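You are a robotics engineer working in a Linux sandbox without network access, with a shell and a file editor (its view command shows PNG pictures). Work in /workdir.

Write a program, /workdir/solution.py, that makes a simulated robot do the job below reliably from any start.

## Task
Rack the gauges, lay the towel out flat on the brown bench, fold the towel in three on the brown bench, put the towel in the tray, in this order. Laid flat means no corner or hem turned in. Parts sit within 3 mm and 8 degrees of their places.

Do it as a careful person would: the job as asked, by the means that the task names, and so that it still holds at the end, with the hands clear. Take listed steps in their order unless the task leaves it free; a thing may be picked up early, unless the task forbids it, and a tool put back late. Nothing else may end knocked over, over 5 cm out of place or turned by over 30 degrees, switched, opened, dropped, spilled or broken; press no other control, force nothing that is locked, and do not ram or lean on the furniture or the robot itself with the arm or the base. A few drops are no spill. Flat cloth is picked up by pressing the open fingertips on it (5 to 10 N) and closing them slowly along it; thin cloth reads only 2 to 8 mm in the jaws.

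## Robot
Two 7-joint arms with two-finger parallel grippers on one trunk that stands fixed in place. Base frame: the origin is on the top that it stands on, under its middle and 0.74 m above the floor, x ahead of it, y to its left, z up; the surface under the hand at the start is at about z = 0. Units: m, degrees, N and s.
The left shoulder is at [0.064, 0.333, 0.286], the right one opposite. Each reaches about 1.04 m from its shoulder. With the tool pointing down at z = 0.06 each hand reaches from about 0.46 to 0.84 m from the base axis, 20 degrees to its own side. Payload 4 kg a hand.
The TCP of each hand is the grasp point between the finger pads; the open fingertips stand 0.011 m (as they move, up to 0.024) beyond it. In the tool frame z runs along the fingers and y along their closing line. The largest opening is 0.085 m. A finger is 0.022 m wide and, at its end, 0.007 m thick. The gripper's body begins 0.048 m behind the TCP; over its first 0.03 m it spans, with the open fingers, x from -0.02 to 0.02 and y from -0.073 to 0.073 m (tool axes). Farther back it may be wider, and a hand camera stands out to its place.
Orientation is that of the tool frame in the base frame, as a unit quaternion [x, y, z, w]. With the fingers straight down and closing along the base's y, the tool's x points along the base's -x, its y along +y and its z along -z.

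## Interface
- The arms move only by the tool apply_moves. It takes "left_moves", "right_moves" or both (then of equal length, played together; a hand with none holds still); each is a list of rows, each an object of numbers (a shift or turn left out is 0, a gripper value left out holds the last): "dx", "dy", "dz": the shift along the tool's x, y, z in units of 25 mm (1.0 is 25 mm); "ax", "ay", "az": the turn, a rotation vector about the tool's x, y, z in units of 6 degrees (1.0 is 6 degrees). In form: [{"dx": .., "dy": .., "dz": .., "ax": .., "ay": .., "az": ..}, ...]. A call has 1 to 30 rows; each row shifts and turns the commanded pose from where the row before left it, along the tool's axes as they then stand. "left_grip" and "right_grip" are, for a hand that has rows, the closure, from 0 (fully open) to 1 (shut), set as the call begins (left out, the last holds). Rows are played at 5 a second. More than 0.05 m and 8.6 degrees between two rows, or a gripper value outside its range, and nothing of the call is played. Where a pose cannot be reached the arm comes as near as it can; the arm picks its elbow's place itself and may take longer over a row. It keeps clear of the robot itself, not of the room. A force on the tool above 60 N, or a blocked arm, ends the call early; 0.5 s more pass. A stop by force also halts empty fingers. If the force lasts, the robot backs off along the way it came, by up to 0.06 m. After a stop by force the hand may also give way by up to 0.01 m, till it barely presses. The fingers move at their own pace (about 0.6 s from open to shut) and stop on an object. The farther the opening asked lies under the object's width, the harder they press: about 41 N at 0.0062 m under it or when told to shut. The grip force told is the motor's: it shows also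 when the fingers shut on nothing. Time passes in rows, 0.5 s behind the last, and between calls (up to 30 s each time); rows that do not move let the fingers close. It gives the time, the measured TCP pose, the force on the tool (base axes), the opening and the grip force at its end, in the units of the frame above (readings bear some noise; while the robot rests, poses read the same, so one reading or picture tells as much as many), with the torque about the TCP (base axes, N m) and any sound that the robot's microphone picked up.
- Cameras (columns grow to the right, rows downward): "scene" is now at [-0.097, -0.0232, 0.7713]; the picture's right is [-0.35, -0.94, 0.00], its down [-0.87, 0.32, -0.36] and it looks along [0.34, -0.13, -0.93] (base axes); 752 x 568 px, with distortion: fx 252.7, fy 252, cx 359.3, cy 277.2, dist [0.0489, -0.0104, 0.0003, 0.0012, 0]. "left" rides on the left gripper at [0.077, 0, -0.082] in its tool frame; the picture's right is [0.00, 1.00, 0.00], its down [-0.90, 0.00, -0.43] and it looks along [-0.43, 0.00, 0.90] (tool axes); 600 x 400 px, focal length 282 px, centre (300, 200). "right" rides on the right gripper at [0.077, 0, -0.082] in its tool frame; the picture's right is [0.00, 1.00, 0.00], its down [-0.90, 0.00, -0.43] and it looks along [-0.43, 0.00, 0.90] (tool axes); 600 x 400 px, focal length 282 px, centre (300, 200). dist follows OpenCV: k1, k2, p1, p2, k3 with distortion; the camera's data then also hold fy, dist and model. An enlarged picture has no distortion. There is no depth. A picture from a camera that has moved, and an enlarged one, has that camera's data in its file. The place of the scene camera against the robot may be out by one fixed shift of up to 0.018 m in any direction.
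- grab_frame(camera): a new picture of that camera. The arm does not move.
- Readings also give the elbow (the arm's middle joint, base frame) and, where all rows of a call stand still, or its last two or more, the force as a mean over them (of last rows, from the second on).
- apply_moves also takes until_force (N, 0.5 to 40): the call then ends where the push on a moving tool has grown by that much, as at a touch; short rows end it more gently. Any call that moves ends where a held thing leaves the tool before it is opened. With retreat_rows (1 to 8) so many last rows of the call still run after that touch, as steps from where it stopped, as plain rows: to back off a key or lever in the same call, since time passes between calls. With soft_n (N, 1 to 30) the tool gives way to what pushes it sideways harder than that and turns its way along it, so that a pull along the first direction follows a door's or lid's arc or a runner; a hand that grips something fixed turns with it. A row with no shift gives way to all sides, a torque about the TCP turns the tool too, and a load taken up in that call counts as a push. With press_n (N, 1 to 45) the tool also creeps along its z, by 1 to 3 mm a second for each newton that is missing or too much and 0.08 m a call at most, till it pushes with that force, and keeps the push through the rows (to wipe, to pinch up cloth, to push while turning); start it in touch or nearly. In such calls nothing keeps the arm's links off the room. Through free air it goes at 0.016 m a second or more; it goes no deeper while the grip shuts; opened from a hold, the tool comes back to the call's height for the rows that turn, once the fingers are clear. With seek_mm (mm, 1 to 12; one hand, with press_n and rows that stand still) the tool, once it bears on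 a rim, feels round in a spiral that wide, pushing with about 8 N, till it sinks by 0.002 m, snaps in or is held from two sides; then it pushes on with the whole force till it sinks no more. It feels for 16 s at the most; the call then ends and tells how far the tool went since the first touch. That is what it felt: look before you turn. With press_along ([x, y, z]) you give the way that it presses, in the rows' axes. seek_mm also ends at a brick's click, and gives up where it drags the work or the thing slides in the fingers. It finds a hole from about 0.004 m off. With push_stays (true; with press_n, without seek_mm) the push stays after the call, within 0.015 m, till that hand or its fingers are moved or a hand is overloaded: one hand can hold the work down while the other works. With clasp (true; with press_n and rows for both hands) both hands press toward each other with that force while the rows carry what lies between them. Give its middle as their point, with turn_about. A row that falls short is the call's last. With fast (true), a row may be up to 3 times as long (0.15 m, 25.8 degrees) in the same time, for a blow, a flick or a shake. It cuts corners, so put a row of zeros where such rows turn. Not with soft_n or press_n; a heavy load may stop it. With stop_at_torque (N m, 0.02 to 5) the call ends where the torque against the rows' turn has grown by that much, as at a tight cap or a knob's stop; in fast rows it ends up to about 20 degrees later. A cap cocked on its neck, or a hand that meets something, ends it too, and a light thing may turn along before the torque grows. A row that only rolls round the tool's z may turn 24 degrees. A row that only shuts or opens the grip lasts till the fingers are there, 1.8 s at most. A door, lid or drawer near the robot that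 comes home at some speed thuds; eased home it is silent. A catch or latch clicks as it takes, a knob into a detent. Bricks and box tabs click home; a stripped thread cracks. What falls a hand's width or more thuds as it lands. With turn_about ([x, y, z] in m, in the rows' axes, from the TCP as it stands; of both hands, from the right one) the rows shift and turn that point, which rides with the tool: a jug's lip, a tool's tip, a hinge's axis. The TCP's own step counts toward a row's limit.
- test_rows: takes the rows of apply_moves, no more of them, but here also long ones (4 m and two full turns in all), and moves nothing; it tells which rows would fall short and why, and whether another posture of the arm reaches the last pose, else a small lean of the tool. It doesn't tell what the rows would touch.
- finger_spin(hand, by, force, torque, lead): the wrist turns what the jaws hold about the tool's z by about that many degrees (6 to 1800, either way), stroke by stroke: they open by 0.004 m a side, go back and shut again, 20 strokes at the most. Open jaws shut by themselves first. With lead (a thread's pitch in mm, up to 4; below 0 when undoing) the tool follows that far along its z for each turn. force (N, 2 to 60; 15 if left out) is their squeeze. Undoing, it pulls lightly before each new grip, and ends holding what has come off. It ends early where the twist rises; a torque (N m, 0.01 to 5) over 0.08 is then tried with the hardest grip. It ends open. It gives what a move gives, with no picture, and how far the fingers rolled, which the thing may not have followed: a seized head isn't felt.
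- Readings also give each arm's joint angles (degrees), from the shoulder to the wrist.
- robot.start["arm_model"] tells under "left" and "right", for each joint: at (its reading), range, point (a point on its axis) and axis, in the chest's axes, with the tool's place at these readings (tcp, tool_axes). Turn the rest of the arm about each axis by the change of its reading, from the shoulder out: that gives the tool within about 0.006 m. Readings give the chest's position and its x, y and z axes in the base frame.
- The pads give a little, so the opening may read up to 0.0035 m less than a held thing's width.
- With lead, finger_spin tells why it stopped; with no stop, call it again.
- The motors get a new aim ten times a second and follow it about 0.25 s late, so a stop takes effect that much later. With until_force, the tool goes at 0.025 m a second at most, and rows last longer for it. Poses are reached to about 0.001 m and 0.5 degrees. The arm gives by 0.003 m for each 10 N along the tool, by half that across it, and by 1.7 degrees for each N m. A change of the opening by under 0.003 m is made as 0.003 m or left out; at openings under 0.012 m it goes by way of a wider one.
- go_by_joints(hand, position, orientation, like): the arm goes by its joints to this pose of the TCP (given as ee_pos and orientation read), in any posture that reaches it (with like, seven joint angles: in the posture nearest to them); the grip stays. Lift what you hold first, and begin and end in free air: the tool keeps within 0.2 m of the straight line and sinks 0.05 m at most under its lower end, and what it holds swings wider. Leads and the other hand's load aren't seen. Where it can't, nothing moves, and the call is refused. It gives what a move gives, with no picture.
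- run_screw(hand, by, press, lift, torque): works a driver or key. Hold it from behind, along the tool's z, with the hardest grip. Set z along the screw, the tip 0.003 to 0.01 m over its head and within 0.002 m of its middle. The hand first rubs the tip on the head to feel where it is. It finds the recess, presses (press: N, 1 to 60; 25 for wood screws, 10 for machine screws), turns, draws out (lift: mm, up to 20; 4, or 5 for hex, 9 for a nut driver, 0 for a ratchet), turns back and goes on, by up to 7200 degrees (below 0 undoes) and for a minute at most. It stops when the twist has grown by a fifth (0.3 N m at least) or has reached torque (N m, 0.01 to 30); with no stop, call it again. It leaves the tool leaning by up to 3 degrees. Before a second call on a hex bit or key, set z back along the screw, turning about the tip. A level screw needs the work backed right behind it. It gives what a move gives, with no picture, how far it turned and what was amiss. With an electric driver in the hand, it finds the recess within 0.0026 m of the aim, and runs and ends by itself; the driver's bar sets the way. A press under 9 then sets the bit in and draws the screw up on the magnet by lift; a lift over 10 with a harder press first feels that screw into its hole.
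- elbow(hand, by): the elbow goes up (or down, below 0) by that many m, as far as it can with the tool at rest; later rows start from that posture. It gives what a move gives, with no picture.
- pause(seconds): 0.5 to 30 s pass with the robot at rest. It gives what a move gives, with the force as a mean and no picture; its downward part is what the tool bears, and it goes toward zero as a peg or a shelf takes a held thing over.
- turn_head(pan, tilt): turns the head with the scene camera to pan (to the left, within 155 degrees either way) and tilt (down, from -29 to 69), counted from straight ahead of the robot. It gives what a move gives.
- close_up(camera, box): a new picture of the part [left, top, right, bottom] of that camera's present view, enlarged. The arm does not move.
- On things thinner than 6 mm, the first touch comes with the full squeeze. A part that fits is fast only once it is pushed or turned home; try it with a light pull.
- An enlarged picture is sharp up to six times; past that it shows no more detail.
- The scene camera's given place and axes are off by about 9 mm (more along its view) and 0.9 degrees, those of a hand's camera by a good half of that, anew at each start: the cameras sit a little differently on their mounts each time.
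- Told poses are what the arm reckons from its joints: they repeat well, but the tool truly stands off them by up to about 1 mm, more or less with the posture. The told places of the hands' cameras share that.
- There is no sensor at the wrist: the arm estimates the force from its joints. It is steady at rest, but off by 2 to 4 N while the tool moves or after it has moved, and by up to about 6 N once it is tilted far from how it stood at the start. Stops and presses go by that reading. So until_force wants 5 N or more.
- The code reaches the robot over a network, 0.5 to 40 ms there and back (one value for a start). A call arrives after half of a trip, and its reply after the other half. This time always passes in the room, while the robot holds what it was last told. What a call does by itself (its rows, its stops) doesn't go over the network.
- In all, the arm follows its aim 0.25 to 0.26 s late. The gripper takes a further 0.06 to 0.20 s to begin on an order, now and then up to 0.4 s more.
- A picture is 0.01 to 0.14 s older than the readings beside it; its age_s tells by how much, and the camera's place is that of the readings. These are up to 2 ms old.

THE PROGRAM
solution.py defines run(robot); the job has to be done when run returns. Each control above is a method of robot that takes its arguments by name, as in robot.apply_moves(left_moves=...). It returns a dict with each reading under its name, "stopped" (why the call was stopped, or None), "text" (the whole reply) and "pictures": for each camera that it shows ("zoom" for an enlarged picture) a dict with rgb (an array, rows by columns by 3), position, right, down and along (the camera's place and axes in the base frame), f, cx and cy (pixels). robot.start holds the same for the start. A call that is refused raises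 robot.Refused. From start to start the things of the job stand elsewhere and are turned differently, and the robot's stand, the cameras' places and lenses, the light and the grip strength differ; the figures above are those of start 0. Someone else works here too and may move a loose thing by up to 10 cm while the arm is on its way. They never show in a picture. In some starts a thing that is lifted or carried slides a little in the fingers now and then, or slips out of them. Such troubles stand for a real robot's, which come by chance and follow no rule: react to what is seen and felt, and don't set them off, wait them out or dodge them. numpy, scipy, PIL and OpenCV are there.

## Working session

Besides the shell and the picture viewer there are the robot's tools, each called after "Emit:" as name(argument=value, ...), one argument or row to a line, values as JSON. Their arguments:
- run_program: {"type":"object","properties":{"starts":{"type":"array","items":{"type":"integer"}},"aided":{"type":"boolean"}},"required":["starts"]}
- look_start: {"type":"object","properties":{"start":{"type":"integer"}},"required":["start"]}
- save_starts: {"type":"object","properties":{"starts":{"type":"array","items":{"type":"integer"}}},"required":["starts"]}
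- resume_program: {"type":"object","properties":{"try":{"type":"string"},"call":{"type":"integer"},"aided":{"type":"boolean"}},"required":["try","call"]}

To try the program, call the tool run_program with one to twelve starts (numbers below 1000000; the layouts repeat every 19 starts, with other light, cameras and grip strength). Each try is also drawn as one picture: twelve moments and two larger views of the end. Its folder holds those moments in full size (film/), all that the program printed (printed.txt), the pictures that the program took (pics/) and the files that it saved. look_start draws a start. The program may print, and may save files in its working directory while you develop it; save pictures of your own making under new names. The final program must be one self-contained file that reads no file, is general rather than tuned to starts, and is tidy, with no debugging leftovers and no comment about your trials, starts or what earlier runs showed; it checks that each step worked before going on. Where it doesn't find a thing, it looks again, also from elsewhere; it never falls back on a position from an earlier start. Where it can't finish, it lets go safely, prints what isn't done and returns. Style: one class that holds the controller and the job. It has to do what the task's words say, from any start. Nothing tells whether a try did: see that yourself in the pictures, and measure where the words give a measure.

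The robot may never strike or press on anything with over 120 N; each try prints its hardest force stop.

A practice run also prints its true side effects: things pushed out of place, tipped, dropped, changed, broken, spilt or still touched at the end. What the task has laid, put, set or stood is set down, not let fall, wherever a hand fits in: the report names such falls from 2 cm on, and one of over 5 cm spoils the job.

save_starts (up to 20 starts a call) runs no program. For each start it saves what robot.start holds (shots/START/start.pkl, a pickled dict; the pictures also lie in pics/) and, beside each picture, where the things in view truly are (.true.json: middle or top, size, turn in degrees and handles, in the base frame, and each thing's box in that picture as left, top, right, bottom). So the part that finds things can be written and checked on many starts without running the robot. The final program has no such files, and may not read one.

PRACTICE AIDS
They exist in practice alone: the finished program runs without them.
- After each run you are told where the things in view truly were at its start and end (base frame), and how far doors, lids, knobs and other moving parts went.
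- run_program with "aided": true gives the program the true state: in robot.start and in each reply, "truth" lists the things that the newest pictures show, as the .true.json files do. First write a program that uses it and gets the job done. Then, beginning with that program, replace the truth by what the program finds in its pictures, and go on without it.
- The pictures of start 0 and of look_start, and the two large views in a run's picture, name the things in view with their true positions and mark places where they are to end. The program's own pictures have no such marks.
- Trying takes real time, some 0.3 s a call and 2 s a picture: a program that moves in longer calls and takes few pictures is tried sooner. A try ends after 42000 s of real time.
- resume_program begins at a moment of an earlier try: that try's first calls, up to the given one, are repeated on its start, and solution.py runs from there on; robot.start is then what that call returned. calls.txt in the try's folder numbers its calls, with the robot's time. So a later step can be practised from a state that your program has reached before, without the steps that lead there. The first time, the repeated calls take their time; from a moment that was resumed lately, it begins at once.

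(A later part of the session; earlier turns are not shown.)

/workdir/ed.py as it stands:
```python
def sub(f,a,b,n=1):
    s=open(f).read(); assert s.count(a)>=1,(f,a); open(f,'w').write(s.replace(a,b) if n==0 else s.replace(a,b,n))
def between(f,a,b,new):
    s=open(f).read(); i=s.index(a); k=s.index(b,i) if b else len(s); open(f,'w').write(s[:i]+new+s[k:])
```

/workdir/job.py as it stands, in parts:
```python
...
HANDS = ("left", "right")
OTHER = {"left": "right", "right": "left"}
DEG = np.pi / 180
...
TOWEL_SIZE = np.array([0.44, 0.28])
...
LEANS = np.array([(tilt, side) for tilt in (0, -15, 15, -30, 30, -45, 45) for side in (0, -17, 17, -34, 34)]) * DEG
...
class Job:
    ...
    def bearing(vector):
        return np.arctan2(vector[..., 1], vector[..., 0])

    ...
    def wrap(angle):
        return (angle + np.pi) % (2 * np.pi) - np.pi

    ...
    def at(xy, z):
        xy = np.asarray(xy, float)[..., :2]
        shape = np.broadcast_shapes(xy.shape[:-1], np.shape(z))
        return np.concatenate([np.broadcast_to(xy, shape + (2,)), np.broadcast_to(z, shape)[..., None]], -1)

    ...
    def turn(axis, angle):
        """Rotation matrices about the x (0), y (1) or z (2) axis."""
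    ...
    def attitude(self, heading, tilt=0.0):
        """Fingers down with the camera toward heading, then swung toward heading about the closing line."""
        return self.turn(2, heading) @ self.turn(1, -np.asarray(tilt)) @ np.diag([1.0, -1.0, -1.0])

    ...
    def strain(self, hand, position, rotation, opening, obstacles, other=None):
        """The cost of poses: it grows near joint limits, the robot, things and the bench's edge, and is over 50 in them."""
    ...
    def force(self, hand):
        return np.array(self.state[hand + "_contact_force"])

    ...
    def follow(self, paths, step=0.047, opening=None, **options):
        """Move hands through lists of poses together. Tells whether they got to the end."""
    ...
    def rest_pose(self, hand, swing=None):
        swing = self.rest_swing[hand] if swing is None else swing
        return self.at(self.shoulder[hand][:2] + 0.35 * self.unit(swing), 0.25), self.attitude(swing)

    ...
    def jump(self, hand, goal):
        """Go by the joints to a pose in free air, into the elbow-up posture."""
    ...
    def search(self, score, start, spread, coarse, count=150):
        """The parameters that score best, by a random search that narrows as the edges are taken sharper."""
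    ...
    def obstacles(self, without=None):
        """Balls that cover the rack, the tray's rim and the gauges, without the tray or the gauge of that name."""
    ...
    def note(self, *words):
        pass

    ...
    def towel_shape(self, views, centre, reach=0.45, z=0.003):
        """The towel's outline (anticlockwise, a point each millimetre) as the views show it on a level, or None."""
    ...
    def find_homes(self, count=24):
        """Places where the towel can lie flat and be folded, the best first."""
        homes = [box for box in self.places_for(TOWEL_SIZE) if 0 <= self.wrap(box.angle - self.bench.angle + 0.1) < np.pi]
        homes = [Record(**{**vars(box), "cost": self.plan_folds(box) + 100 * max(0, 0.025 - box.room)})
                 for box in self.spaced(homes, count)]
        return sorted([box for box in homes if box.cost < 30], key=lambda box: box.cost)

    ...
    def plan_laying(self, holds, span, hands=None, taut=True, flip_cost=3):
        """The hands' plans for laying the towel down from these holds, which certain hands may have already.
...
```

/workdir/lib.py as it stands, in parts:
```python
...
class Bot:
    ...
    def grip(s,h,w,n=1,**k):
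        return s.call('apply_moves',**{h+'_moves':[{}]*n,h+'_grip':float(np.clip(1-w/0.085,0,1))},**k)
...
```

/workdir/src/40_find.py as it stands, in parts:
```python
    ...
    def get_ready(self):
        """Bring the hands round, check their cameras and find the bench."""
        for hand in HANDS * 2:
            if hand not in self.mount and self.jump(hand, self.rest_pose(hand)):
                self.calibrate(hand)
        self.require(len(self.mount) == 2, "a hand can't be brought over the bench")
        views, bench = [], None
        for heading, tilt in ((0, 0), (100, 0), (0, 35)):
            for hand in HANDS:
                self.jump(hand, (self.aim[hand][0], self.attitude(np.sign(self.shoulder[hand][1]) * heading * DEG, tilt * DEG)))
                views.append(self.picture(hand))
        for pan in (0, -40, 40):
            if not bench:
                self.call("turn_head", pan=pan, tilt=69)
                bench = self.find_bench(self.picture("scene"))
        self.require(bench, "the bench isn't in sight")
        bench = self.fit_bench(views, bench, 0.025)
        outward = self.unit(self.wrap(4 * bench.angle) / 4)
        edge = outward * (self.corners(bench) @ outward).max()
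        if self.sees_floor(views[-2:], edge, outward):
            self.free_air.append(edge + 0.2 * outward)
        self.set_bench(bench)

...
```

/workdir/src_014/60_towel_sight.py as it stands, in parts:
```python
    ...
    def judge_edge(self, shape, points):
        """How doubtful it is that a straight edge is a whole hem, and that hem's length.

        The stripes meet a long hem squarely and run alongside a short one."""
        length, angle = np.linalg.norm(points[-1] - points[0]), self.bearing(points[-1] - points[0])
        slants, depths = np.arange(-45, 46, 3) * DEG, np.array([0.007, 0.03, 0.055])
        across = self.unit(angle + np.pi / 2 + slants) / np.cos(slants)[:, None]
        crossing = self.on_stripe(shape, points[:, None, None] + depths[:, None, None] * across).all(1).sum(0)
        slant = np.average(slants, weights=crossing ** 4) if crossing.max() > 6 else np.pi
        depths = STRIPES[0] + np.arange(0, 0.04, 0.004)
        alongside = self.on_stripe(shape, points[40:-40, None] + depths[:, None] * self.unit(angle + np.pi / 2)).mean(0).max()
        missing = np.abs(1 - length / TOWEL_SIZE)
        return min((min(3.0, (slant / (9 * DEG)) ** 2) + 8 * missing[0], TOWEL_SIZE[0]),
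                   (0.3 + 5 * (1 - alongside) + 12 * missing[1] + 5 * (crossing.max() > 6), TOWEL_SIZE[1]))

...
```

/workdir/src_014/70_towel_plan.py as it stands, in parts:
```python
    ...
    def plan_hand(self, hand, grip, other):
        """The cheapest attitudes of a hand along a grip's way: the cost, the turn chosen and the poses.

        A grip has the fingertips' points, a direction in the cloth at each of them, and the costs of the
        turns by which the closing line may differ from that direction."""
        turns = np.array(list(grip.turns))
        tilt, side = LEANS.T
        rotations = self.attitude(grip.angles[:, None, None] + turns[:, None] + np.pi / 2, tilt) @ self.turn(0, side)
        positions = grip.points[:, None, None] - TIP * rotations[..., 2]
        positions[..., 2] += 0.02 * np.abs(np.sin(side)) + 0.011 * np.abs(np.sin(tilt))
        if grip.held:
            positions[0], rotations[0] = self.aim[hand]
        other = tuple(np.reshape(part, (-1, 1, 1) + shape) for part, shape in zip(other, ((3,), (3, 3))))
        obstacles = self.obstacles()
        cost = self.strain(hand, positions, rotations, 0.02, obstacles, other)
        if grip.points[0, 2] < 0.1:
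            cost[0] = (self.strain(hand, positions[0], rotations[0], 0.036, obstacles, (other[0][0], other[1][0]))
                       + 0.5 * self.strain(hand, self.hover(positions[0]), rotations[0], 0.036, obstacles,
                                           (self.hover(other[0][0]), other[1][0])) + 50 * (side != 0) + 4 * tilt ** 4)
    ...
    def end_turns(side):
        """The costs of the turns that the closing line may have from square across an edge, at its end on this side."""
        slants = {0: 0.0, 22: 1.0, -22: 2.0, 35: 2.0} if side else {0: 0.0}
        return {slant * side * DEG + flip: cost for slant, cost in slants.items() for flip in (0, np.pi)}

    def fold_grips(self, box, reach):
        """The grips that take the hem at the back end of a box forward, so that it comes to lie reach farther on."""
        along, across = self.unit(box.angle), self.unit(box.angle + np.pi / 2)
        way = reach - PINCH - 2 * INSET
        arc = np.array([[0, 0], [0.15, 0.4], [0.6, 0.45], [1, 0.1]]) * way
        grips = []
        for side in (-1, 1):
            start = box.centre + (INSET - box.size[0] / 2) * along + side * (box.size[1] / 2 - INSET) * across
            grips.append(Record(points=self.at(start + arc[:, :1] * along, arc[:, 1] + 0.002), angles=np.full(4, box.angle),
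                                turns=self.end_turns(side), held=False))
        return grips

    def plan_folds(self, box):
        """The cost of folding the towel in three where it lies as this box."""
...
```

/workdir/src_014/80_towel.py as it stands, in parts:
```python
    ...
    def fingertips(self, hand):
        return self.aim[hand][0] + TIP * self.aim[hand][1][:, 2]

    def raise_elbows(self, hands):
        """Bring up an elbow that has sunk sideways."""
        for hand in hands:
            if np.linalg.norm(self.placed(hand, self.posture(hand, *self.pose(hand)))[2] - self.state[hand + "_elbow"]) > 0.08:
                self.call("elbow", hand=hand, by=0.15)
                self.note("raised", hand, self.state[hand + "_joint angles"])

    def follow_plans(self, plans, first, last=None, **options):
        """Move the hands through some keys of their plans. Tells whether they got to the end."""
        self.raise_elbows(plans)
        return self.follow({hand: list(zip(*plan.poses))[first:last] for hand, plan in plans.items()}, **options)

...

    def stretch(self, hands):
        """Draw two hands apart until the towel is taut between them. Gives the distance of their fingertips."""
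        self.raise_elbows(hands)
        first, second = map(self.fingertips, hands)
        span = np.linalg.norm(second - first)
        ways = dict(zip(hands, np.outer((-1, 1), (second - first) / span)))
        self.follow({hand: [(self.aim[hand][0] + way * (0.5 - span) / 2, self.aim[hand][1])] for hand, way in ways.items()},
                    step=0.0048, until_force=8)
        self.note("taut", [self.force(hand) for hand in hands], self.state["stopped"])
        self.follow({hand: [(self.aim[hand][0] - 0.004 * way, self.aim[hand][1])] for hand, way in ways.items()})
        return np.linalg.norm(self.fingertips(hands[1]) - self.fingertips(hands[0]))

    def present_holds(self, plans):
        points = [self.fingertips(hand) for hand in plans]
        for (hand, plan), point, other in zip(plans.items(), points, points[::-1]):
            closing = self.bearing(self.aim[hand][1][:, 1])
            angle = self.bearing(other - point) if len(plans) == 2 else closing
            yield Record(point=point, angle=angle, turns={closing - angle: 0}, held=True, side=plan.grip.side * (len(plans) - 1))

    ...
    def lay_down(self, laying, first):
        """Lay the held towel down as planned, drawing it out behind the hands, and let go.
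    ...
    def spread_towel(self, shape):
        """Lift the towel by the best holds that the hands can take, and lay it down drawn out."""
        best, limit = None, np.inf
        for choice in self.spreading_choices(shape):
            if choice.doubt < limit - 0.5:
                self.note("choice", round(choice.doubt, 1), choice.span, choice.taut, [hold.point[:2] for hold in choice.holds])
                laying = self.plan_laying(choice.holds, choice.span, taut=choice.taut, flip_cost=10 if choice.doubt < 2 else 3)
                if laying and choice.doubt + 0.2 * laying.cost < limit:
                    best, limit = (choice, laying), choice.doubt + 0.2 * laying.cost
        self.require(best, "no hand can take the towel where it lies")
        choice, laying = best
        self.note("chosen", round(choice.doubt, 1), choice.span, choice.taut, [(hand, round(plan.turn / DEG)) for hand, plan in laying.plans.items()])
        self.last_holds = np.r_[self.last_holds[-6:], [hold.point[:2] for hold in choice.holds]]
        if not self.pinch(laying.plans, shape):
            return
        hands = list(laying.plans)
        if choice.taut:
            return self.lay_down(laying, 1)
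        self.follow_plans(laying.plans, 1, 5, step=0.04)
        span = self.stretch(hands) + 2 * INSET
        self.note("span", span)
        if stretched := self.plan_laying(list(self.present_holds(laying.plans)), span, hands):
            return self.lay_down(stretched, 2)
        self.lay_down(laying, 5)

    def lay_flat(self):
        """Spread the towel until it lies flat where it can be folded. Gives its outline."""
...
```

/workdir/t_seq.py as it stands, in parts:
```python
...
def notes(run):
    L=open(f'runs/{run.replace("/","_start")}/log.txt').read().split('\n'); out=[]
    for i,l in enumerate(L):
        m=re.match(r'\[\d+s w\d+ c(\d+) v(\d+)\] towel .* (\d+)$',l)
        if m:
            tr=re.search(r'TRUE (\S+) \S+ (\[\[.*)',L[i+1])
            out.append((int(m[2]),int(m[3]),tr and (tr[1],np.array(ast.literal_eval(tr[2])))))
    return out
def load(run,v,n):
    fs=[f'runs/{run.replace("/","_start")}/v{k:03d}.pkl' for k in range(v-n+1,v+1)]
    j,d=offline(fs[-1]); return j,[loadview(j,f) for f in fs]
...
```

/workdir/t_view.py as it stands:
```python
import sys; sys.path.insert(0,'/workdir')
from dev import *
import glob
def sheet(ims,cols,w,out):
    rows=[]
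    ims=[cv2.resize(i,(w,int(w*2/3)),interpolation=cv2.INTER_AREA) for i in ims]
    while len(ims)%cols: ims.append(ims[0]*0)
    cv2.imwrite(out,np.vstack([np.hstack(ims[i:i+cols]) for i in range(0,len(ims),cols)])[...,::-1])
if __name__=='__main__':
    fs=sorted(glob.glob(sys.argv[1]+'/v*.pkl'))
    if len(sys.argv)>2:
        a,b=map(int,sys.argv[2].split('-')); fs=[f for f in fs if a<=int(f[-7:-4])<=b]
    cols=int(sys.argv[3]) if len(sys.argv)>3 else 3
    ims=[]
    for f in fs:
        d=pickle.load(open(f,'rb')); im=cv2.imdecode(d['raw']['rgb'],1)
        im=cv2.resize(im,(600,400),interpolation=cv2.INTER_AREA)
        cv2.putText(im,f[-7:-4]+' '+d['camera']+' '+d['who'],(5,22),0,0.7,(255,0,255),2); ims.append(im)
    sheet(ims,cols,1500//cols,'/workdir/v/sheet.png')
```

```bash
cd /workdir; python3 - <<'EOF'
from ed import *
f='src/40_find.py'
sub(f,'''        for heading, tilt in ((0, 0), (100, 0), (0, 35)):
            for hand in HANDS:
                self.jump(hand, (self.aim[hand][0], self.attitude(np.sign(self.shoulder[hand][1]) * heading * DEG, tilt * DEG)))
''','''        for heading, tilt, ahead in ((0, 0, 0.0), (100, 0, 0.0), (0, 35, 0.07)):
            for hand in HANDS:
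                rotation = self.attitude(np.sign(self.shoulder[hand][1]) * heading * DEG, tilt * DEG)
                self.jump(hand, (self.rest_pose(hand)[0] + [ahead, 0, 0], rotation))
''')
f='src/80_towel.py'
between(f,'    def stretch(self, hands):','    def present_holds','''    def plan_stretch(self, ways, reach):
        """Where to take two hands so that each can go its way by up to reach: their shift, and how far they can then go."""
        shifts = self.at(list(product(np.linspace(-0.24, 0.24, 13), repeat=2)), 0.0)
        shares, steps = np.minimum(1, np.arange(1, 11) / 4), np.maximum(0, np.arange(-3, 7) / 6) * reach
        poses = {hand: (self.aim[hand][0] + shares[:, None] * shifts[:, None] + steps[:, None] * way, self.aim[hand][1])
                 for hand, way in ways.items()}
        cost = sum(self.strain(hand, *poses[hand], 0.02, self.obstacles(), poses[OTHER[hand]]) for hand in ways).cumsum(1)
        best = (np.minimum(cost, 50).sum(1) + 30 * np.linalg.norm(shifts, axis=1)).argmin()
        return shifts[best], steps[cost[best] < 50].max(initial=0)

    def stretch(self, hands):
        """Draw two hands apart until the towel is taut between them. Gives the distance of their fingertips."""
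        self.raise_elbows(hands)
        first, second = map(self.fingertips, hands)
        span = np.linalg.norm(second - first)
        ways = dict(zip(hands, np.outer((-1, 1), (second - first) / span)))
        shift, reach = self.plan_stretch(ways, (0.5 - span) / 2)
        self.note("stretch", shift, round(span + 2 * reach, 3))
        if shift.any():
            self.shift(hands, shift, step=0.04)
        self.follow({hand: [(self.aim[hand][0] + reach * way, self.aim[hand][1])] for hand, way in ways.items()},
                    step=0.0048, until_force=8)
        self.note("taut", [self.force(hand) for hand in hands], self.state["stopped"])
        self.follow({hand: [(self.aim[hand][0] - 0.004 * way, self.aim[hand][1])] for hand, way in ways.items()})
        return np.linalg.norm(self.fingertips(hands[1]) - self.fingertips(hands[0]))

''')
EOF
./build.sh; cat > t_str2.py <<'EOF'
from t_seq import *
import glob
cases=[]
for r in sorted(glob.glob('runs/01[24]_start*')):
    if r.endswith('95'): continue
    for l in open(r+'/log.txt'):
        m=re.match(r'\[\d+s w\d+ c\d+ v(\d+)\] chosen \S+ (\S+) False',l)
        if m: cases.append((r[5:].replace('_start','/'),int(m[1])))
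k,n=map(int,sys.argv[1:3])
for run,v in cases[k::n]:
    n=[x for x in notes(run) if x[0]==int(v)][0][1]
    j,vs=load(run,int(v),n); sh=j.towel_shape(vs,j.heap.mean(0)); j.heap=sh.cells; j.layings={}; j.last_holds=np.full((1,2),np.inf)
    if run.startswith('012'): j.homes=j.find_homes()
    L=[]; j.note=lambda *a: L.append(a)
    def pinch(plans,shape):
        if len(plans)<2 or L[-1][3]: print(run,v,'other'); return False
        txt='%s v%d %.2f '%(run,v,L[-1][2])
        P={h:(p.poses[0][4],p.poses[1][4]) for h,p in plans.items()}; j.aim=dict(P); hands=list(P)
        t=[j.fingertips(h) for h in P]; s=np.linalg.norm(t[1]-t[0]); w=(t[1]-t[0])/s; ways=dict(zip(hands,(-w,w)))
        shift,reach=j.plan_stretch(ways,(0.5-s)/2); txt+='mid %s h%d shift %s to %.2f'%(np.mean(t,0).round(2),j.bearing(w)/DEG,shift[:2].round(2),s+2*reach)
        for S in (0.24,0.32,0.40,0.47):
            if S<s-0.02: continue
            j.aim={h:(P[h][0]+shift+ways[h]*(S-s)/2,P[h][1]) for h in P}
            b=j.plan_laying(list(j.present_holds(plans)),S+0.04,hands)
            txt+=' | %.2f %s'%(S,b and '%.0f a%.0f'%(b.cost,j.wrap(b.box.angle)/DEG))
        print(txt,flush=True); return False
    j.pinch=pinch; j.spread_towel(sh)
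EOF
(OMP_NUM_THREADS=1 python3 t_str2.py 0 2 > v/a.txt 2>&1 &  OMP_NUM_THREADS=1 python3 t_str2.py 1 2 > v/b.txt 2>&1; wait); sort v/a.txt v/b.txt
```

```text
012/79 v43 0.28 mid [ 0.37 -0.06  0.47] h179 shift [-0.04  0.04] to 0.50 | 0.24 10 a90 | 0.32 10 a90 | 0.40 7 a180 | 0.47 None
012/82 v46 0.44 mid [ 0.51 -0.11  0.31] h-105 shift [0. 0.] to 0.50 | 0.32 16 a-90 | 0.40 2 a165 | 0.47 3 a180
012/86 v49 0.28 mid [ 0.56 -0.17  0.48] h-134 shift [0.   0.12] to 0.50 | 0.24 2 a135 | 0.32 4 a135 | 0.40 6 a-135 | 0.47 5 a165
012/87 v39 0.28 mid [0.35 0.46 0.48] h0 shift [ 0.04 -0.2 ] to 0.50 | 0.24 4 a-90 | 0.32 14 a-105 | 0.40 10 a-180 | 0.47 12 a150
012/89 43 other
012/89 v40 0.44 mid [0.57 0.16 0.31] h-90 shift [0. 0.] to 0.50 | 0.32 11 a90 | 0.40 3 a180 | 0.47 4 a150
012/90 v48 0.28 mid [ 0.36 -0.06  0.47] h179 shift [0.   0.08] to 0.50 | 0.24 8 a90 | 0.32 9 a90 | 0.40 None | 0.47 None
012/90 v51 0.28 mid [ 0.35 -0.14  0.48] h179 shift [0. 0.] to 0.50 | 0.24 4 a90 | 0.32 3 a90 | 0.40 None | 0.47 12 a-165
012/90 v54 0.44 mid [0.09 0.22 0.32] h74 shift [-0.08  0.12] to 0.50 | 0.40 6 a-0 | 0.47 6 a-0
012/90 v57 0.44 mid [0.14 0.2  0.32] h89 shift [-0.08  0.12] to 0.50 | 0.40 7 a-0 | 0.47 6 a-0
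012/90 v63 0.44 mid [0.14 0.2  0.32] h89 shift [-0.08  0.12] to 0.50 | 0.40 7 a-0 | 0.47 6 a-0
012/91 59 other
012/91 63 other
012/91 v69 0.44 mid [0.13 0.21 0.32] h89 shift [-0.08  0.08] to 0.50 | 0.40 6 a-0 | 0.47 6 a-0
012/92 v43 0.28 mid [ 0.42 -0.33  0.48] h179 shift [-0.08  0.12] to 0.50 | 0.24 2 a90 | 0.32 7 a90 | 0.40 None | 0.47 None
012/93 61 other
012/93 v45 0.44 mid [0.57 0.21 0.31] h-90 shift [0. 0.] to 0.50 | 0.40 4 a180 | 0.47 7 a-165
012/94 v39 0.28 mid [ 0.35 -0.06  0.47] h179 shift [0.   0.08] to 0.50 | 0.24 8 a90 | 0.32 10 a90 | 0.40 None | 0.47 None
014/100 v39 0.28 mid [ 0.35 -0.14  0.48] h-179 shift [0. 0.] to 0.50 | 0.24 4 a90 | 0.32 3 a90 | 0.40 None | 0.47 12 a-165
014/101 v53 0.44 mid [ 0.46 -0.18  0.31] h-119 shift [0.04 0.04] to 0.50 | 0.32 10 a-90 | 0.40 2 a150 | 0.47 3 a-180
014/101 v60 0.44 mid [ 0.09 -0.04  0.32] h90 shift [0.08 0.  ] to 0.50 | 0.40 5 a-15 | 0.47 6 a0
014/102 v42 0.28 mid [ 0.34 -0.32  0.48] h179 shift [0.04 0.08] to 0.50 | 0.24 3 a90 | 0.32 5 a90 | 0.40 10 a180 | 0.47 11 a-165
014/104 v49 0.28 mid [ 0.35 -0.32  0.48] h-179 shift [0.   0.08] to 0.50 | 0.24 3 a90 | 0.32 4 a90 | 0.40 10 a-180 | 0.47 11 a-165
014/105 v39 0.28 mid [ 0.56 -0.17  0.48] h-134 shift [0.   0.12] to 0.50 | 0.24 2 a135 | 0.32 4 a135 | 0.40 6 a-135 | 0.47 4 a-180
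014/110 v39 0.28 mid [0.35 0.46 0.48] h0 shift [ 0.04 -0.2 ] to 0.50 | 0.24 8 a-90 | 0.32 15 a90 | 0.40 11 a180 | 0.47 16 a150
014/110 v42 0.44 mid [0.57 0.21 0.31] h-90 shift [0. 0.] to 0.50 | 0.32 11 a90 | 0.40 4 a180 | 0.47 5 a150
014/110 v45 0.44 mid [0.13 0.21 0.32] h89 shift [-0.08  0.12] to 0.50 | 0.40 6 a-0 | 0.47 5 a-0
014/111 v41 0.44 mid [ 0.2  -0.04  0.32] h90 shift [0.04 0.  ] to 0.50 | 0.32 4 a90 | 0.40 2 a0 | 0.47 4 a-15
014/112 v43 0.28 mid [0.35 0.46 0.48] h0 shift [ 0.04 -0.24] to 0.50 | 0.24 8 a-90 | 0.32 14 a90 | 0.40 11 a180 | 0.47 15 a150
014/112 v46 0.44 mid [0.57 0.21 0.31] h-90 shift [0. 0.] to 0.50 | 0.32 None | 0.40 8 a-0 | 0.47 7 a-0
014/96 v39 0.28 mid [0.35 0.46 0.48] h0 shift [ 0.04 -0.2 ] to 0.50 | 0.24 4 a-90 | 0.32 14 a-105 | 0.40 10 a-180 | 0.47 12 a150
014/98 56 other
014/98 v42 0.28 mid [ 0.35 -0.04  0.47] h-179 shift [0.   0.04] to 0.50 | 0.24 10 a105 | 0.32 9 a90 | 0.40 5 a-180 | 0.47 None
014/99 v50 0.44 mid [0.57 0.16 0.31] h-90 shift [0. 0.] to 0.50 | 0.32 12 a90 | 0.40 3 a180 | 0.47 4 a150
```

```bash
cd /workdir; grep -n "plan_stretch" src/80_towel.py; grep -n "ahead in" src/40_find.py; python3 - <<'EOF'
from ed import *
f='src/80_towel.py'
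sub(f,'''            return self.lay_down(stretched, 2)
        self.lay_down(laying, 5)
''','''            return self.lay_down(stretched, 2)
        self.follow_plans(laying.plans, 4, 5, step=0.04)
        self.lay_down(laying, 5)
''')
EOF
./build.sh; cat t_crop.py; python3 t_crop.py 4 330 014/100:55,62 014/110:61,68 014/111:51,58 014/112:63,70 014/98:52,82 014/102:76,81
```

```text
172:    def plan_stretch(self, ways, reach):
188:        shift, reach = self.plan_stretch(ways, (0.5 - span) / 2)
269:        for heading, tilt, ahead in ((0, 0, 0.0), (100, 0, 0.0), (0, 35, 0.07)):
# t_crop.py cols w run/start:v,v  raw crops around the towel
from t_view import *
ims=[]; c,w=int(sys.argv[1]),int(sys.argv[2])
for a in sys.argv[3:]:
    r,ks=a.split(':')
    for k in ks.split(','):
        d=pickle.load(open(f'/workdir/runs/{r.replace("/","_start")}/v%03d.pkl'%int(k),'rb')); im=cv2.imdecode(d['raw']['rgb'],1)
        h=cv2.cvtColor(im,cv2.COLOR_RGB2HSV); m=cv2.morphologyEx(np.uint8((h[...,0]>19)&(h[...,0]<31)&(h[...,1]>140)),cv2.MORPH_OPEN,np.ones((5,5)))
        m=cv2.dilate(m,np.ones((21,21))); n,l,st,_=cv2.connectedComponentsWithStats(m); x,y,W,H,_=st[1+st[1:,4].argmax()]
        s=min(w/(W+10),w*2/3/(H+10)); M=np.array([[s,0,w/2-s*(x+W/2)],[0,s,w/3-s*(y+H/2)]])
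        im=cv2.warpAffine(im,M,(w,int(w*2/3)),flags=cv2.INTER_CUBIC); cv2.putText(im,r[4:]+':'+k,(3,16),0,0.55,(255,0,255),2); ims.append(im)
sheet(ims,c,w,'/workdir/v/sheet.png')
```

View /workdir/v/sheet.png

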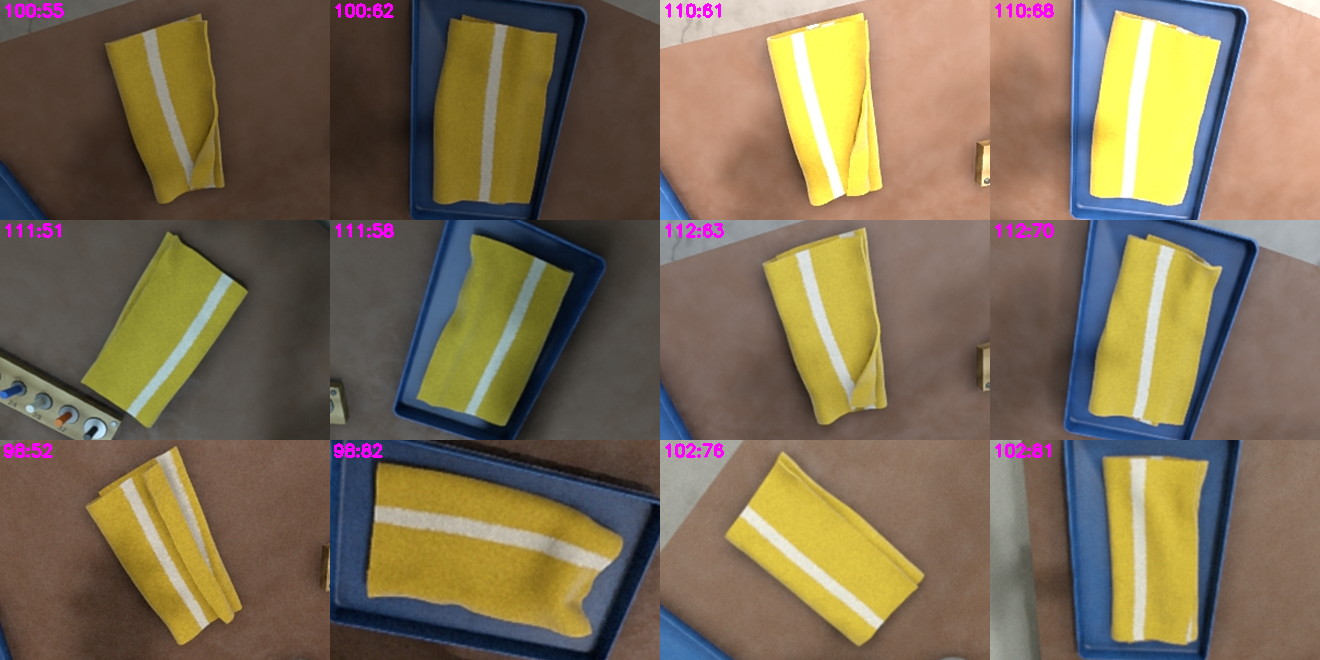

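```bash
cd /workdir; cat > t_fold.py <<'EOF'
# list fold grips and the picture that follows
import glob,re,sys
out=[]
for r in sorted(glob.glob('runs/%s_start*'%sys.argv[1]),key=lambda r:int(r.split('start')[1])):
    L=open(r+'/log.txt').read().split('\n')
    for i,l in enumerate(L):
        if '] fold [' in l:
            nx=[m for m in L[i:i+14] if '] towel ' in m]; pin=[m for m in L[i:i+8] if 'pinched' in m]
            if nx:
                v=re.search(r' v(\d+)\]',nx[0])[1]; print(r[5:],'v'+v,l.split('] fold')[1],pin and pin[0].split('pinched')[1]); out.append(r[5:].replace('_start','/')+':'+v)
open('v/folds.txt','w').write(' '.join(out))
EOF
python3 t_fold.py 014; python3 t_crop.py 6 250 $(cat v/folds.txt)
```

```text
014_start96 v53  [0.4383 0.2754] 3.2 [('left', 180), ('right', 158)]  [(0.004, 35.6), (0.0048, 22.6)]
014_start96 v56  [0.2881 0.2794] 1.6 [('right', -22), ('left', 0)]  [(0.0064, 4.4), (0.0044, 36.2)]
014_start98 v49  [0.4342 0.2754] 0.3 [('left', 0), ('right', 0)]  [(0.0029, 44.8), (0.0044, 27.0)]
014_start98 v52  [0.2935 0.2761] 2.3 [('right', -22), ('left', 0)]  [(0.0044, 44.6), (0.006, 4.2)]
014_start98 v72  [0.4348 0.2775] 0.2 [('left', 180), ('right', 0)]  [(0.004, 44.9), (0.0032, 44.8)]
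014_start98 v75  [0.2909 0.2781] 2.6 [('right', -35), ('left', 0)]  [(0.0023, 45.1), (0.0056, 5.8)]
014_start99 v59  [0.4329 0.2781] 0.1 [('left', 0), ('right', 0)]  [(0.0043, 36.7), (0.004, 37.0)]
014_start99 v62  [0.2932 0.2794] 1.6 [('right', -22), ('left', 0)]  [(0.0065, 7.4), (0.004, 37.2)]
014_start100 v52  [0.4398 0.2755] 0.1 [('left', 180), ('right', 0)]  [(0.0043, 20.7), (0.0043, 20.3)]
014_start100 v55  [0.2953 0.2777] 2.3 [('right', 145), ('left', 0)]  [(0.006, 9.1), (0.0048, 20.1)]
014_start101 v68  [0.4338 0.2746] 0.7 [('right', 180), ('left', 180)]  [(0.0048, 21.1), (0.0041, 33.0)]
014_start101 v71  [0.2805 0.2797] 0.2 [('left', 0), ('right', 0)]  [(0.0041, 33.0), (0.006, 3.9)]
014_start102 v73  [0.4379 0.2804] 0.8 [('right', 180), ('left', 180)]  [(0.007, 17.7), (0.0059, 4.3)]
014_start102 v76  [0.2924 0.2792] 0.1 [('right', 0), ('left', 0)]  [(0.0044, 22.9), (0.0044, 23.0)]
014_start104 v65  [0.4308 0.2757] 0.6 [('right', 180), ('left', 180)]  [(0.0043, 31.6), (0.0043, 31.6)]
014_start104 v68  [0.2844 0.2775] 0.2 [('left', 0), ('right', 0)]  [(0.004, 32.5), (0.004, 32.0)]
014_start105 v61  [0.4334 0.2751] 0.3 [('right', 0), ('left', 0)]  [(0.0044, 38.4), (0.004, 38.4)]
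014_start105 v64  [0.2838 0.2797] 0.5 [('left', 180), ('right', 180)]  [(0.004, 39.1), (0.004, 39.2)]
014_start110 v58  [0.4362 0.2735] 0.1 [('left', 180), ('right', 0)]  [(0.004, 41.3), (0.0043, 41.1)]
014_start110 v61  [0.2924 0.2778] 2.6 [('right', -35), ('left', 0)]  [(0.0059, 6.7), (0.0059, 5.1)]
014_start111 v48  [0.4403 0.275 ] 0.1 [('right', 0), ('left', 0)]  [(0.0044, 20.2), (0.0044, 19.8)]
014_start111 v51  [0.2972 0.2817] 0.2 [('right', 180), ('left', 0)]  [(0.0044, 19.6), (0.0048, 20.3)]
014_start112 v60  [0.4371 0.2786] 2.5 [('right', 0), ('left', 22)]  [(0.0043, 22.6), (0.0036, 22.8)]
014_start112 v63  [0.2953 0.2791] 2.3 [('right', -35), ('left', 0)]  [(0.0052, 22.6), (0.0043, 22.9)]
```

View /workdir/v/sheet.png

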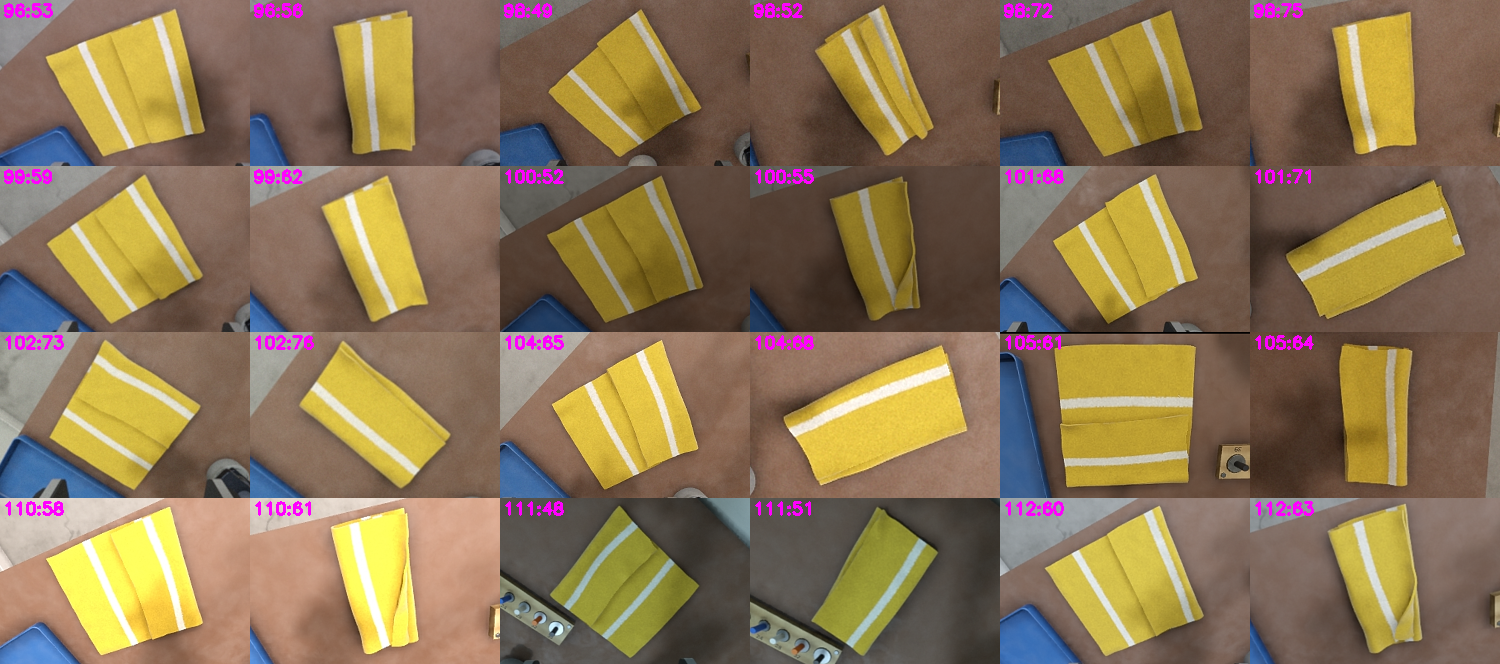

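```bash
cd /workdir; python3 t_seq.py 300 6 014/102:46,50,54,58,62,66 014/105:42,45,48,51,54,58; grep -h -e choice -e laying -e chosen -e " towel " runs/014_start102/log.txt | sed 's/np.int64//g; s/array//g' | cut -c1-170 | sed -n 5,45p
```

```text
[298s w1064 c155 v44] laying 0.284 (['right', 'left'], ([ 0.338, -0.018]), 90, 0.08, [(1), (-1)]) 2.8
[325s w1240 c169 v46] towel [0.2952 0.0062] 73 [0.4133 0.2923] 0.83 2
[325s w1240 c169 v46] choice 0.6 0.28 True [([ 0.1265, -0.1171]), ([ 0.3534, -0.2054])]
[325s w1243 c169 v46] laying 0.28 (['right', 'left'], ([ 0.338, -0.018]), -90, 0.08, [1, -1]) 6.0
[325s w1243 c169 v46] choice 0.9 0.44 True [([ 0.3536, -0.2053]), ([0.4536, 0.1288])]
[325s w1248 c169 v46] laying 0.44 (['right', 'left'], ([ 0.29 , -0.078]), -15, 0.08, [1, -1]) 3.6
[325s w1248 c169 v46] chosen 0.9 0.44 True [('right', 270), ('left', 90)]
[385s w1544 c193 v50] towel [ 0.2769 -0.0566] 73 [0.4215 0.2824] 0.869 2
[385s w1544 c193 v50] choice 1.0 0.28 True [([ 0.115 , -0.2059]), ([ 0.3372, -0.2732])]
[385s w1552 c193 v50] laying 0.28 None 50
[385s w1552 c193 v50] choice 1.5 0.44 True [([0.2011, 0.1083]), ([ 0.1146, -0.2051])]
[385s w1557 c193 v50] laying 0.44 (['left', 'right'], ([ 0.338, -0.018]), 180, 0.08, [1, -1]) 4.9
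[385s w1557 c193 v50] chosen 1.5 0.44 True [('left', 0), ('right', 270)]
[449s w1919 c217 v54] towel [ 0.3588 -0.0108] 88 [0.3868 0.2934] 0.85 2
[449s w1919 c217 v54] choice 1.2 0.28 True [([ 0.2286, -0.1684]), ([ 0.4581, -0.1869])]
[449s w1921 c217 v54] laying 0.28 (['right', 'left'], ([ 0.338, -0.018]), -90, 0.08, [1, -1]) 6.3
[449s w1921 c217 v54] choice 1.3 0.44 True [([ 0.4588, -0.1862]), ([0.4866, 0.1586])]
[449s w1922 c217 v54] laying 0.44 (['right', 'left'], ([ 0.338, -0.018]), 0, 0.08, [1, -1]) 2.8
[449s w1922 c217 v54] chosen 1.3 0.44 True [('right', 90), ('left', 270)]
[510s w2310 c241 v58] towel [ 0.3177 -0.0226] 90 [0.3916 0.2873] 0.848 2
[510s w2310 c241 v58] choice 1.1 0.28 True [([ 0.2051, -0.1956]), ([ 0.4357, -0.1924])]
[510s w2312 c241 v58] laying 0.28 (['right', 'left'], ([ 0.338, -0.018]), -90, 0.08, [1, -1]) 4.4
[510s w2312 c241 v58] choice 1.2 0.44 True [([0.1959, 0.1457]), ([ 0.2039, -0.1945])]
[510s w2313 c241 v58] laying 0.44 (['left', 'right'], ([ 0.338, -0.018]), 180, 0.08, [1, -1]) 2.8
[510s w2313 c241 v58] chosen 1.2 0.44 True [('left', 270), ('right', 248)]
[565s w2693 c265 v62] towel [ 0.3491 -0.0216] 90 [0.385  0.2817] 0.844 2
[565s w2693 c265 v62] choice 1.2 0.44 True [([ 0.4553, -0.1936]), ([0.4688, 0.1498])]
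[565s w2693 c265 v62] laying 0.44 (['right', 'left'], ([ 0.338, -0.018]), 0, 0.08, [1, -1]) 2.7
[565s w2693 c265 v62] chosen 1.2 0.44 True [('right', 90), ('left', 270)]
[622s w3026 c289 v66] towel [ 0.3219 -0.0203] 89 [0.3848 0.2835] 0.859 2
[622s w3027 c289 v66] choice 1.0 0.28 True [([ 0.2036, -0.1902]), ([ 0.4373, -0.1907])]
[622s w3030 c289 v66] laying 0.28 (['right', 'left'], ([ 0.338, -0.018]), -90, 0.08, [1, -1]) 4.3
[622s w3030 c289 v66] choice 1.3 0.44 True [([0.2054, 0.1544]), ([ 0.2026, -0.1892])]
[622s w3030 c289 v66] laying 0.44 (['left', 'right'], ([ 0.338, -0.018]), 180, 0.08, [1, -1]) 2.6
[622s w3030 c289 v66] chosen 1.0 0.28 True [('right', 270), ('left', 90)]
[679s w3371 c314 v70] towel [0.3163 0.0033] 93 [0.4412 0.287 ] 0.997 2
[722s w3637 c333 v73] towel [0.3175 0.061 ] 94 [0.3027 0.282 ] 0.662 1
[765s w3910 c354 v76] towel [ 0.318  -0.0005] 4 [0.2929 0.1608] 0.357 1
[835s w4407 c379 v81] towel [0.3271 0.3352] 4 [0.2927 0.1482] 0.312 1
```

View /workdir/v/sheet.png

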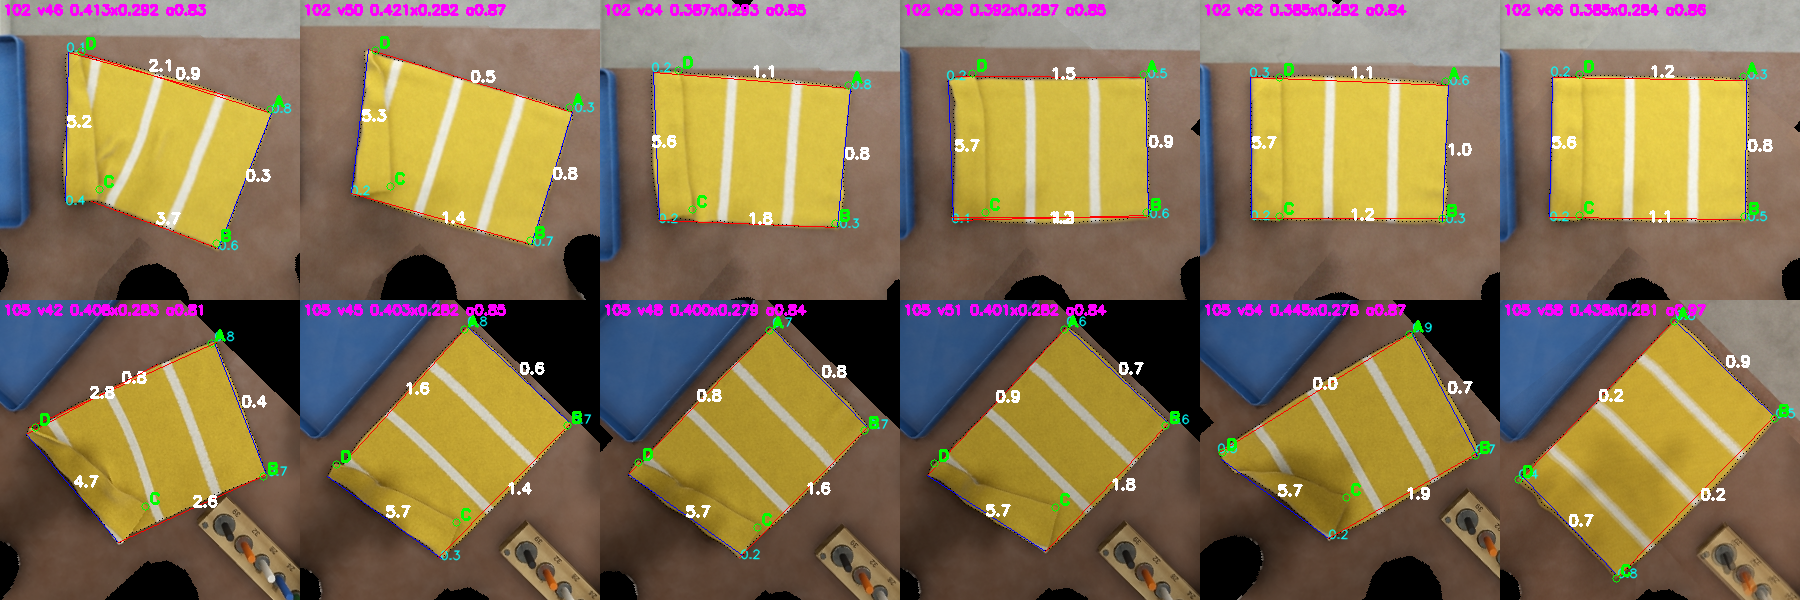

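```bash
cd /workdir; python3 - <<'EOF'
from ed import *
f='src/60_towel_sight.py'
sub(f,'''        return min((min(3.0, (slant / (9 * DEG)) ** 2) + 8 * missing[0], TOWEL_SIZE[0]),
''','''        return min((min(3.0, (slant / (9 * DEG)) ** 2) + 8 * missing[0] + 0.9 * (missing[0] > 0.06), TOWEL_SIZE[0]),
''')
f='src/70_towel_plan.py'
sub(f,'''        A grip has the fingertips' points, a direction in the cloth at each of them, and the costs of the
        turns by which the closing line may differ from that direction."""
        turns = np.array(list(grip.turns))
        tilt, side = LEANS.T
        rotations = self.attitude(grip.angles[:, None, None] + turns[:, None] + np.pi / 2, tilt) @ self.turn(0, side)
''','''        A grip has the fingertips' points, a direction in the cloth at each of them, and the costs of the
        turns by which the closing line may differ from that direction. Where the cloth is turned over, a slant
        would twist it, and the grip has the shares by which the hand squares up."""
        turns = np.array(list(grip.turns))
        tilt, side = LEANS.T
        closing = grip.angles[:, None] + turns - np.outer(getattr(grip, "squaring", 0), self.wrap(2 * turns) / 2)
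        rotations = self.attitude(closing[..., None] + np.pi / 2, tilt) @ self.turn(0, side)
''')
sub(f,'''                                turns=self.end_turns(side), held=False))
        return grips

    def plan_folds''','''                                turns=self.end_turns(side), squaring=[0, 0.1, 0.6, 1], held=False))
        return grips

    def plan_folds''')
EOF
./build.sh; cat t_home3.py; OMP_NUM_THREADS=1 python3 t_home3.py 014/96 014/98 014/99 014/100 014/101 014/105 014/110 014/111 014/112 012/79 012/90 012/91 012/93 012/94 012/87 012/89 > v/a.txt 2>&1 &
OMP_NUM_THREADS=1 python3 t_chk2.py 014/102:46,50,54,58,62 014/105:42,45,48,51,54 014/96:43,47 014/104:53,57 014/110:48,51 014/112:49,53 014/98:63,66 014/100:42 | grep -v '^  '; wait; cat v/a.txt
```

```text
from t_seq import *
for run in sys.argv[1:]:
    v,n,_=notes(run)[0]; j,vs=load(run,v,n); j.note=lambda *a:0; t=time.time()
    H=j.find_homes()
    print(run,int(run[4:])%19,len(H),[(h.centre.round(2).tolist(),round(h.angle/DEG),round(float(h.cost),1),round(1000*h.room)) for h in H[:4]],'%.0fs'%(time.time()-t),flush=True)
014/102 46 0.82 8s (np.float64(0.5), np.float64(0.28), True, [('right', 292), ('left', 90)])
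014/102 50 0.87 10s (np.float64(1.5), np.float64(0.44), True, [('right', 270), ('left', 90)])
014/102 54 0.85 2s (np.float64(0.9), np.float64(0.28), True, [('right', 0), ('left', 68)])
014/102 58 0.84 2s (np.float64(1.1), np.float64(0.28), True, [('right', 270), ('left', 90)])
014/102 62 0.84 2s (np.float64(1.0), np.float64(0.28), True, [('right', 270), ('left', 68)])
014/105 42 0.82 8s (np.float64(0.7), np.float64(0.28), True, [('left', 270), ('right', 180)])
014/105 45 0.85 11s (np.float64(2.4), np.float64(0.44), True, [('left', 270), ('right', 90)])
014/105 48 0.84 7s (np.float64(2.0), np.float64(0.44), True, [('right', 90), ('left', 270)])
014/105 51 0.84 7s (np.float64(2.1), np.float64(0.44), True, [('right', 90), ('left', 270)])
014/105 54 0.87 1s (np.float64(0.4), np.float64(0.44), True, [('right', 90), ('left', 270)])
014/96 43 0.81 6s (np.float64(1.9), np.float64(0.28), True, [('right', 90), ('left', 0)])
014/96 47 0.93 4s (np.float64(0.2), np.float64(0.44), True, [('right', 270), ('left', 90)])
014/104 53 0.82 16s (np.float64(2.9), np.float64(0.44), True, [('left', 90), ('right', 270)])
014/104 57 0.96 1s (np.float64(0.5), np.float64(0.44), True, [('right', 270), ('left', 270)])
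014/110 48 0.62 27s (np.float64(1.8), np.float64(0.28), True, [('left', 0), ('right', 0)])
014/110 51 0.97 1s (np.float64(0.5), np.float64(0.44), True, [('left', 90), ('right', 270)])
014/112 49 0.75 24s (np.float64(5.3), 0.0, True, [('left', 315)])
014/112 53 0.65 2s (np.float64(0.8), np.float64(0.28), True, [('left', 90), ('right', 0)])
014/98 63 0.67 26s (np.float64(3.8), np.float64(0.44), True, [('left', 292), ('right', 90)])
014/98 66 0.76 1s (np.float64(1.1), np.float64(0.28), True, [('right', 0), ('left', 90)])
014/100 42 0.91 18s (np.float64(2.2), np.float64(0.44), True, [('left', 292), ('right', 90)])
014/96 1 7 [([0.35, 0.16], 90, 1.7, 30), ([0.31, 0.16], 90, 1.7, 30), ([0.3, 0.16], 255, 2.9, 23), ([0.28, 0.16], 90, 3.4, 26)] 7s
014/98 3 15 [([0.35, 0.21], 90, 2.8, 29), ([0.31, 0.21], 90, 2.9, 29), ([0.28, 0.21], 90, 3.1, 27), ([0.28, 0.23], 255, 3.4, 35)] 18s
014/99 4 11 [([0.35, 0.16], 90, 1.7, 30), ([0.31, 0.16], 90, 1.7, 31), ([0.3, 0.16], 255, 2.8, 26), ([0.35, 0.2], 90, 3.4, 19)] 10s
014/100 5 18 [([0.35, 0.16], 90, 1.7, 30), ([0.31, 0.16], 90, 1.7, 30), ([0.31, 0.2], 90, 2.6, 34), ([0.35, 0.2], 90, 2.8, 32)] 18s
014/101 6 22 [([0.28, -0.04], 90, 0.6, 36), ([0.28, -0.08], 90, 0.7, 33), ([0.27, -0.07], 240, 0.8, 25), ([0.3, -0.05], 255, 0.8, 28)] 17s
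014/105 10 19 [([0.35, 0.04], 135, 0.8, 34), ([0.29, 0.07], 120, 0.9, 30), ([0.33, 0.07], 135, 1.1, 34), ([0.3, 0.09], 135, 1.1, 33)] 15s
014/110 15 10 [([0.35, 0.21], 90, 2.8, 28), ([0.31, 0.21], 90, 2.9, 28), ([0.28, 0.21], 90, 3.1, 27), ([0.31, 0.23], 105, 3.6, 17)] 9s
014/111 16 24 [([0.42, -0.04], 90, 0.3, 31), ([0.42, 0.03], 90, 0.5, 31), ([0.42, -0.01], 90, 0.8, 31), ([0.42, 0.1], 90, 0.8, 32)] 18s
014/112 17 10 [([0.35, 0.21], 90, 2.8, 28), ([0.31, 0.21], 90, 2.9, 28), ([0.28, 0.21], 90, 3.1, 27), ([0.31, 0.2], 255, 4.6, 16)] 9s
012/79 3 7 [([0.3, 0.2], 90, 4.2, 11), ([0.34, 0.2], 90, 4.3, 14), ([0.27, 0.2], 90, 4.5, 12), ([0.37, 0.2], 90, 4.7, 11)] 7s
012/90 14 15 [([0.3, 0.16], 90, 1.6, 29), ([0.35, 0.16], 90, 1.7, 29), ([0.33, 0.19], 90, 2.4, 35), ([0.3, 0.16], 255, 2.9, 29)] 15s
012/91 15 11 [([0.35, 0.21], 90, 2.8, 29), ([0.31, 0.21], 90, 2.9, 29), ([0.28, 0.21], 90, 3.1, 27), ([0.3, 0.21], 255, 3.6, 25)] 13s
012/93 17 11 [([0.35, 0.21], 90, 2.8, 27), ([0.31, 0.21], 90, 2.9, 27), ([0.28, 0.21], 90, 3.1, 27), ([0.28, 0.21], 255, 4.7, 18)] 15s
012/94 18 17 [([0.35, 0.16], 90, 1.7, 31), ([0.31, 0.16], 90, 1.7, 31), ([0.31, 0.2], 90, 2.6, 36), ([0.35, 0.2], 90, 2.8, 31)] 23s
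012/87 11 9 [([0.35, 0.16], 90, 1.7, 29), ([0.31, 0.16], 90, 1.7, 29), ([0.3, 0.16], 255, 3.2, 21), ([0.31, 0.17], 105, 3.8, 12)] 10s
012/89 13 16 [([0.35, 0.16], 90, 1.7, 30), ([0.31, 0.16], 90, 1.7, 30), ([0.31, 0.2], 90, 2.6, 47), ([0.35, 0.2], 90, 2.8, 31)] 21s
```

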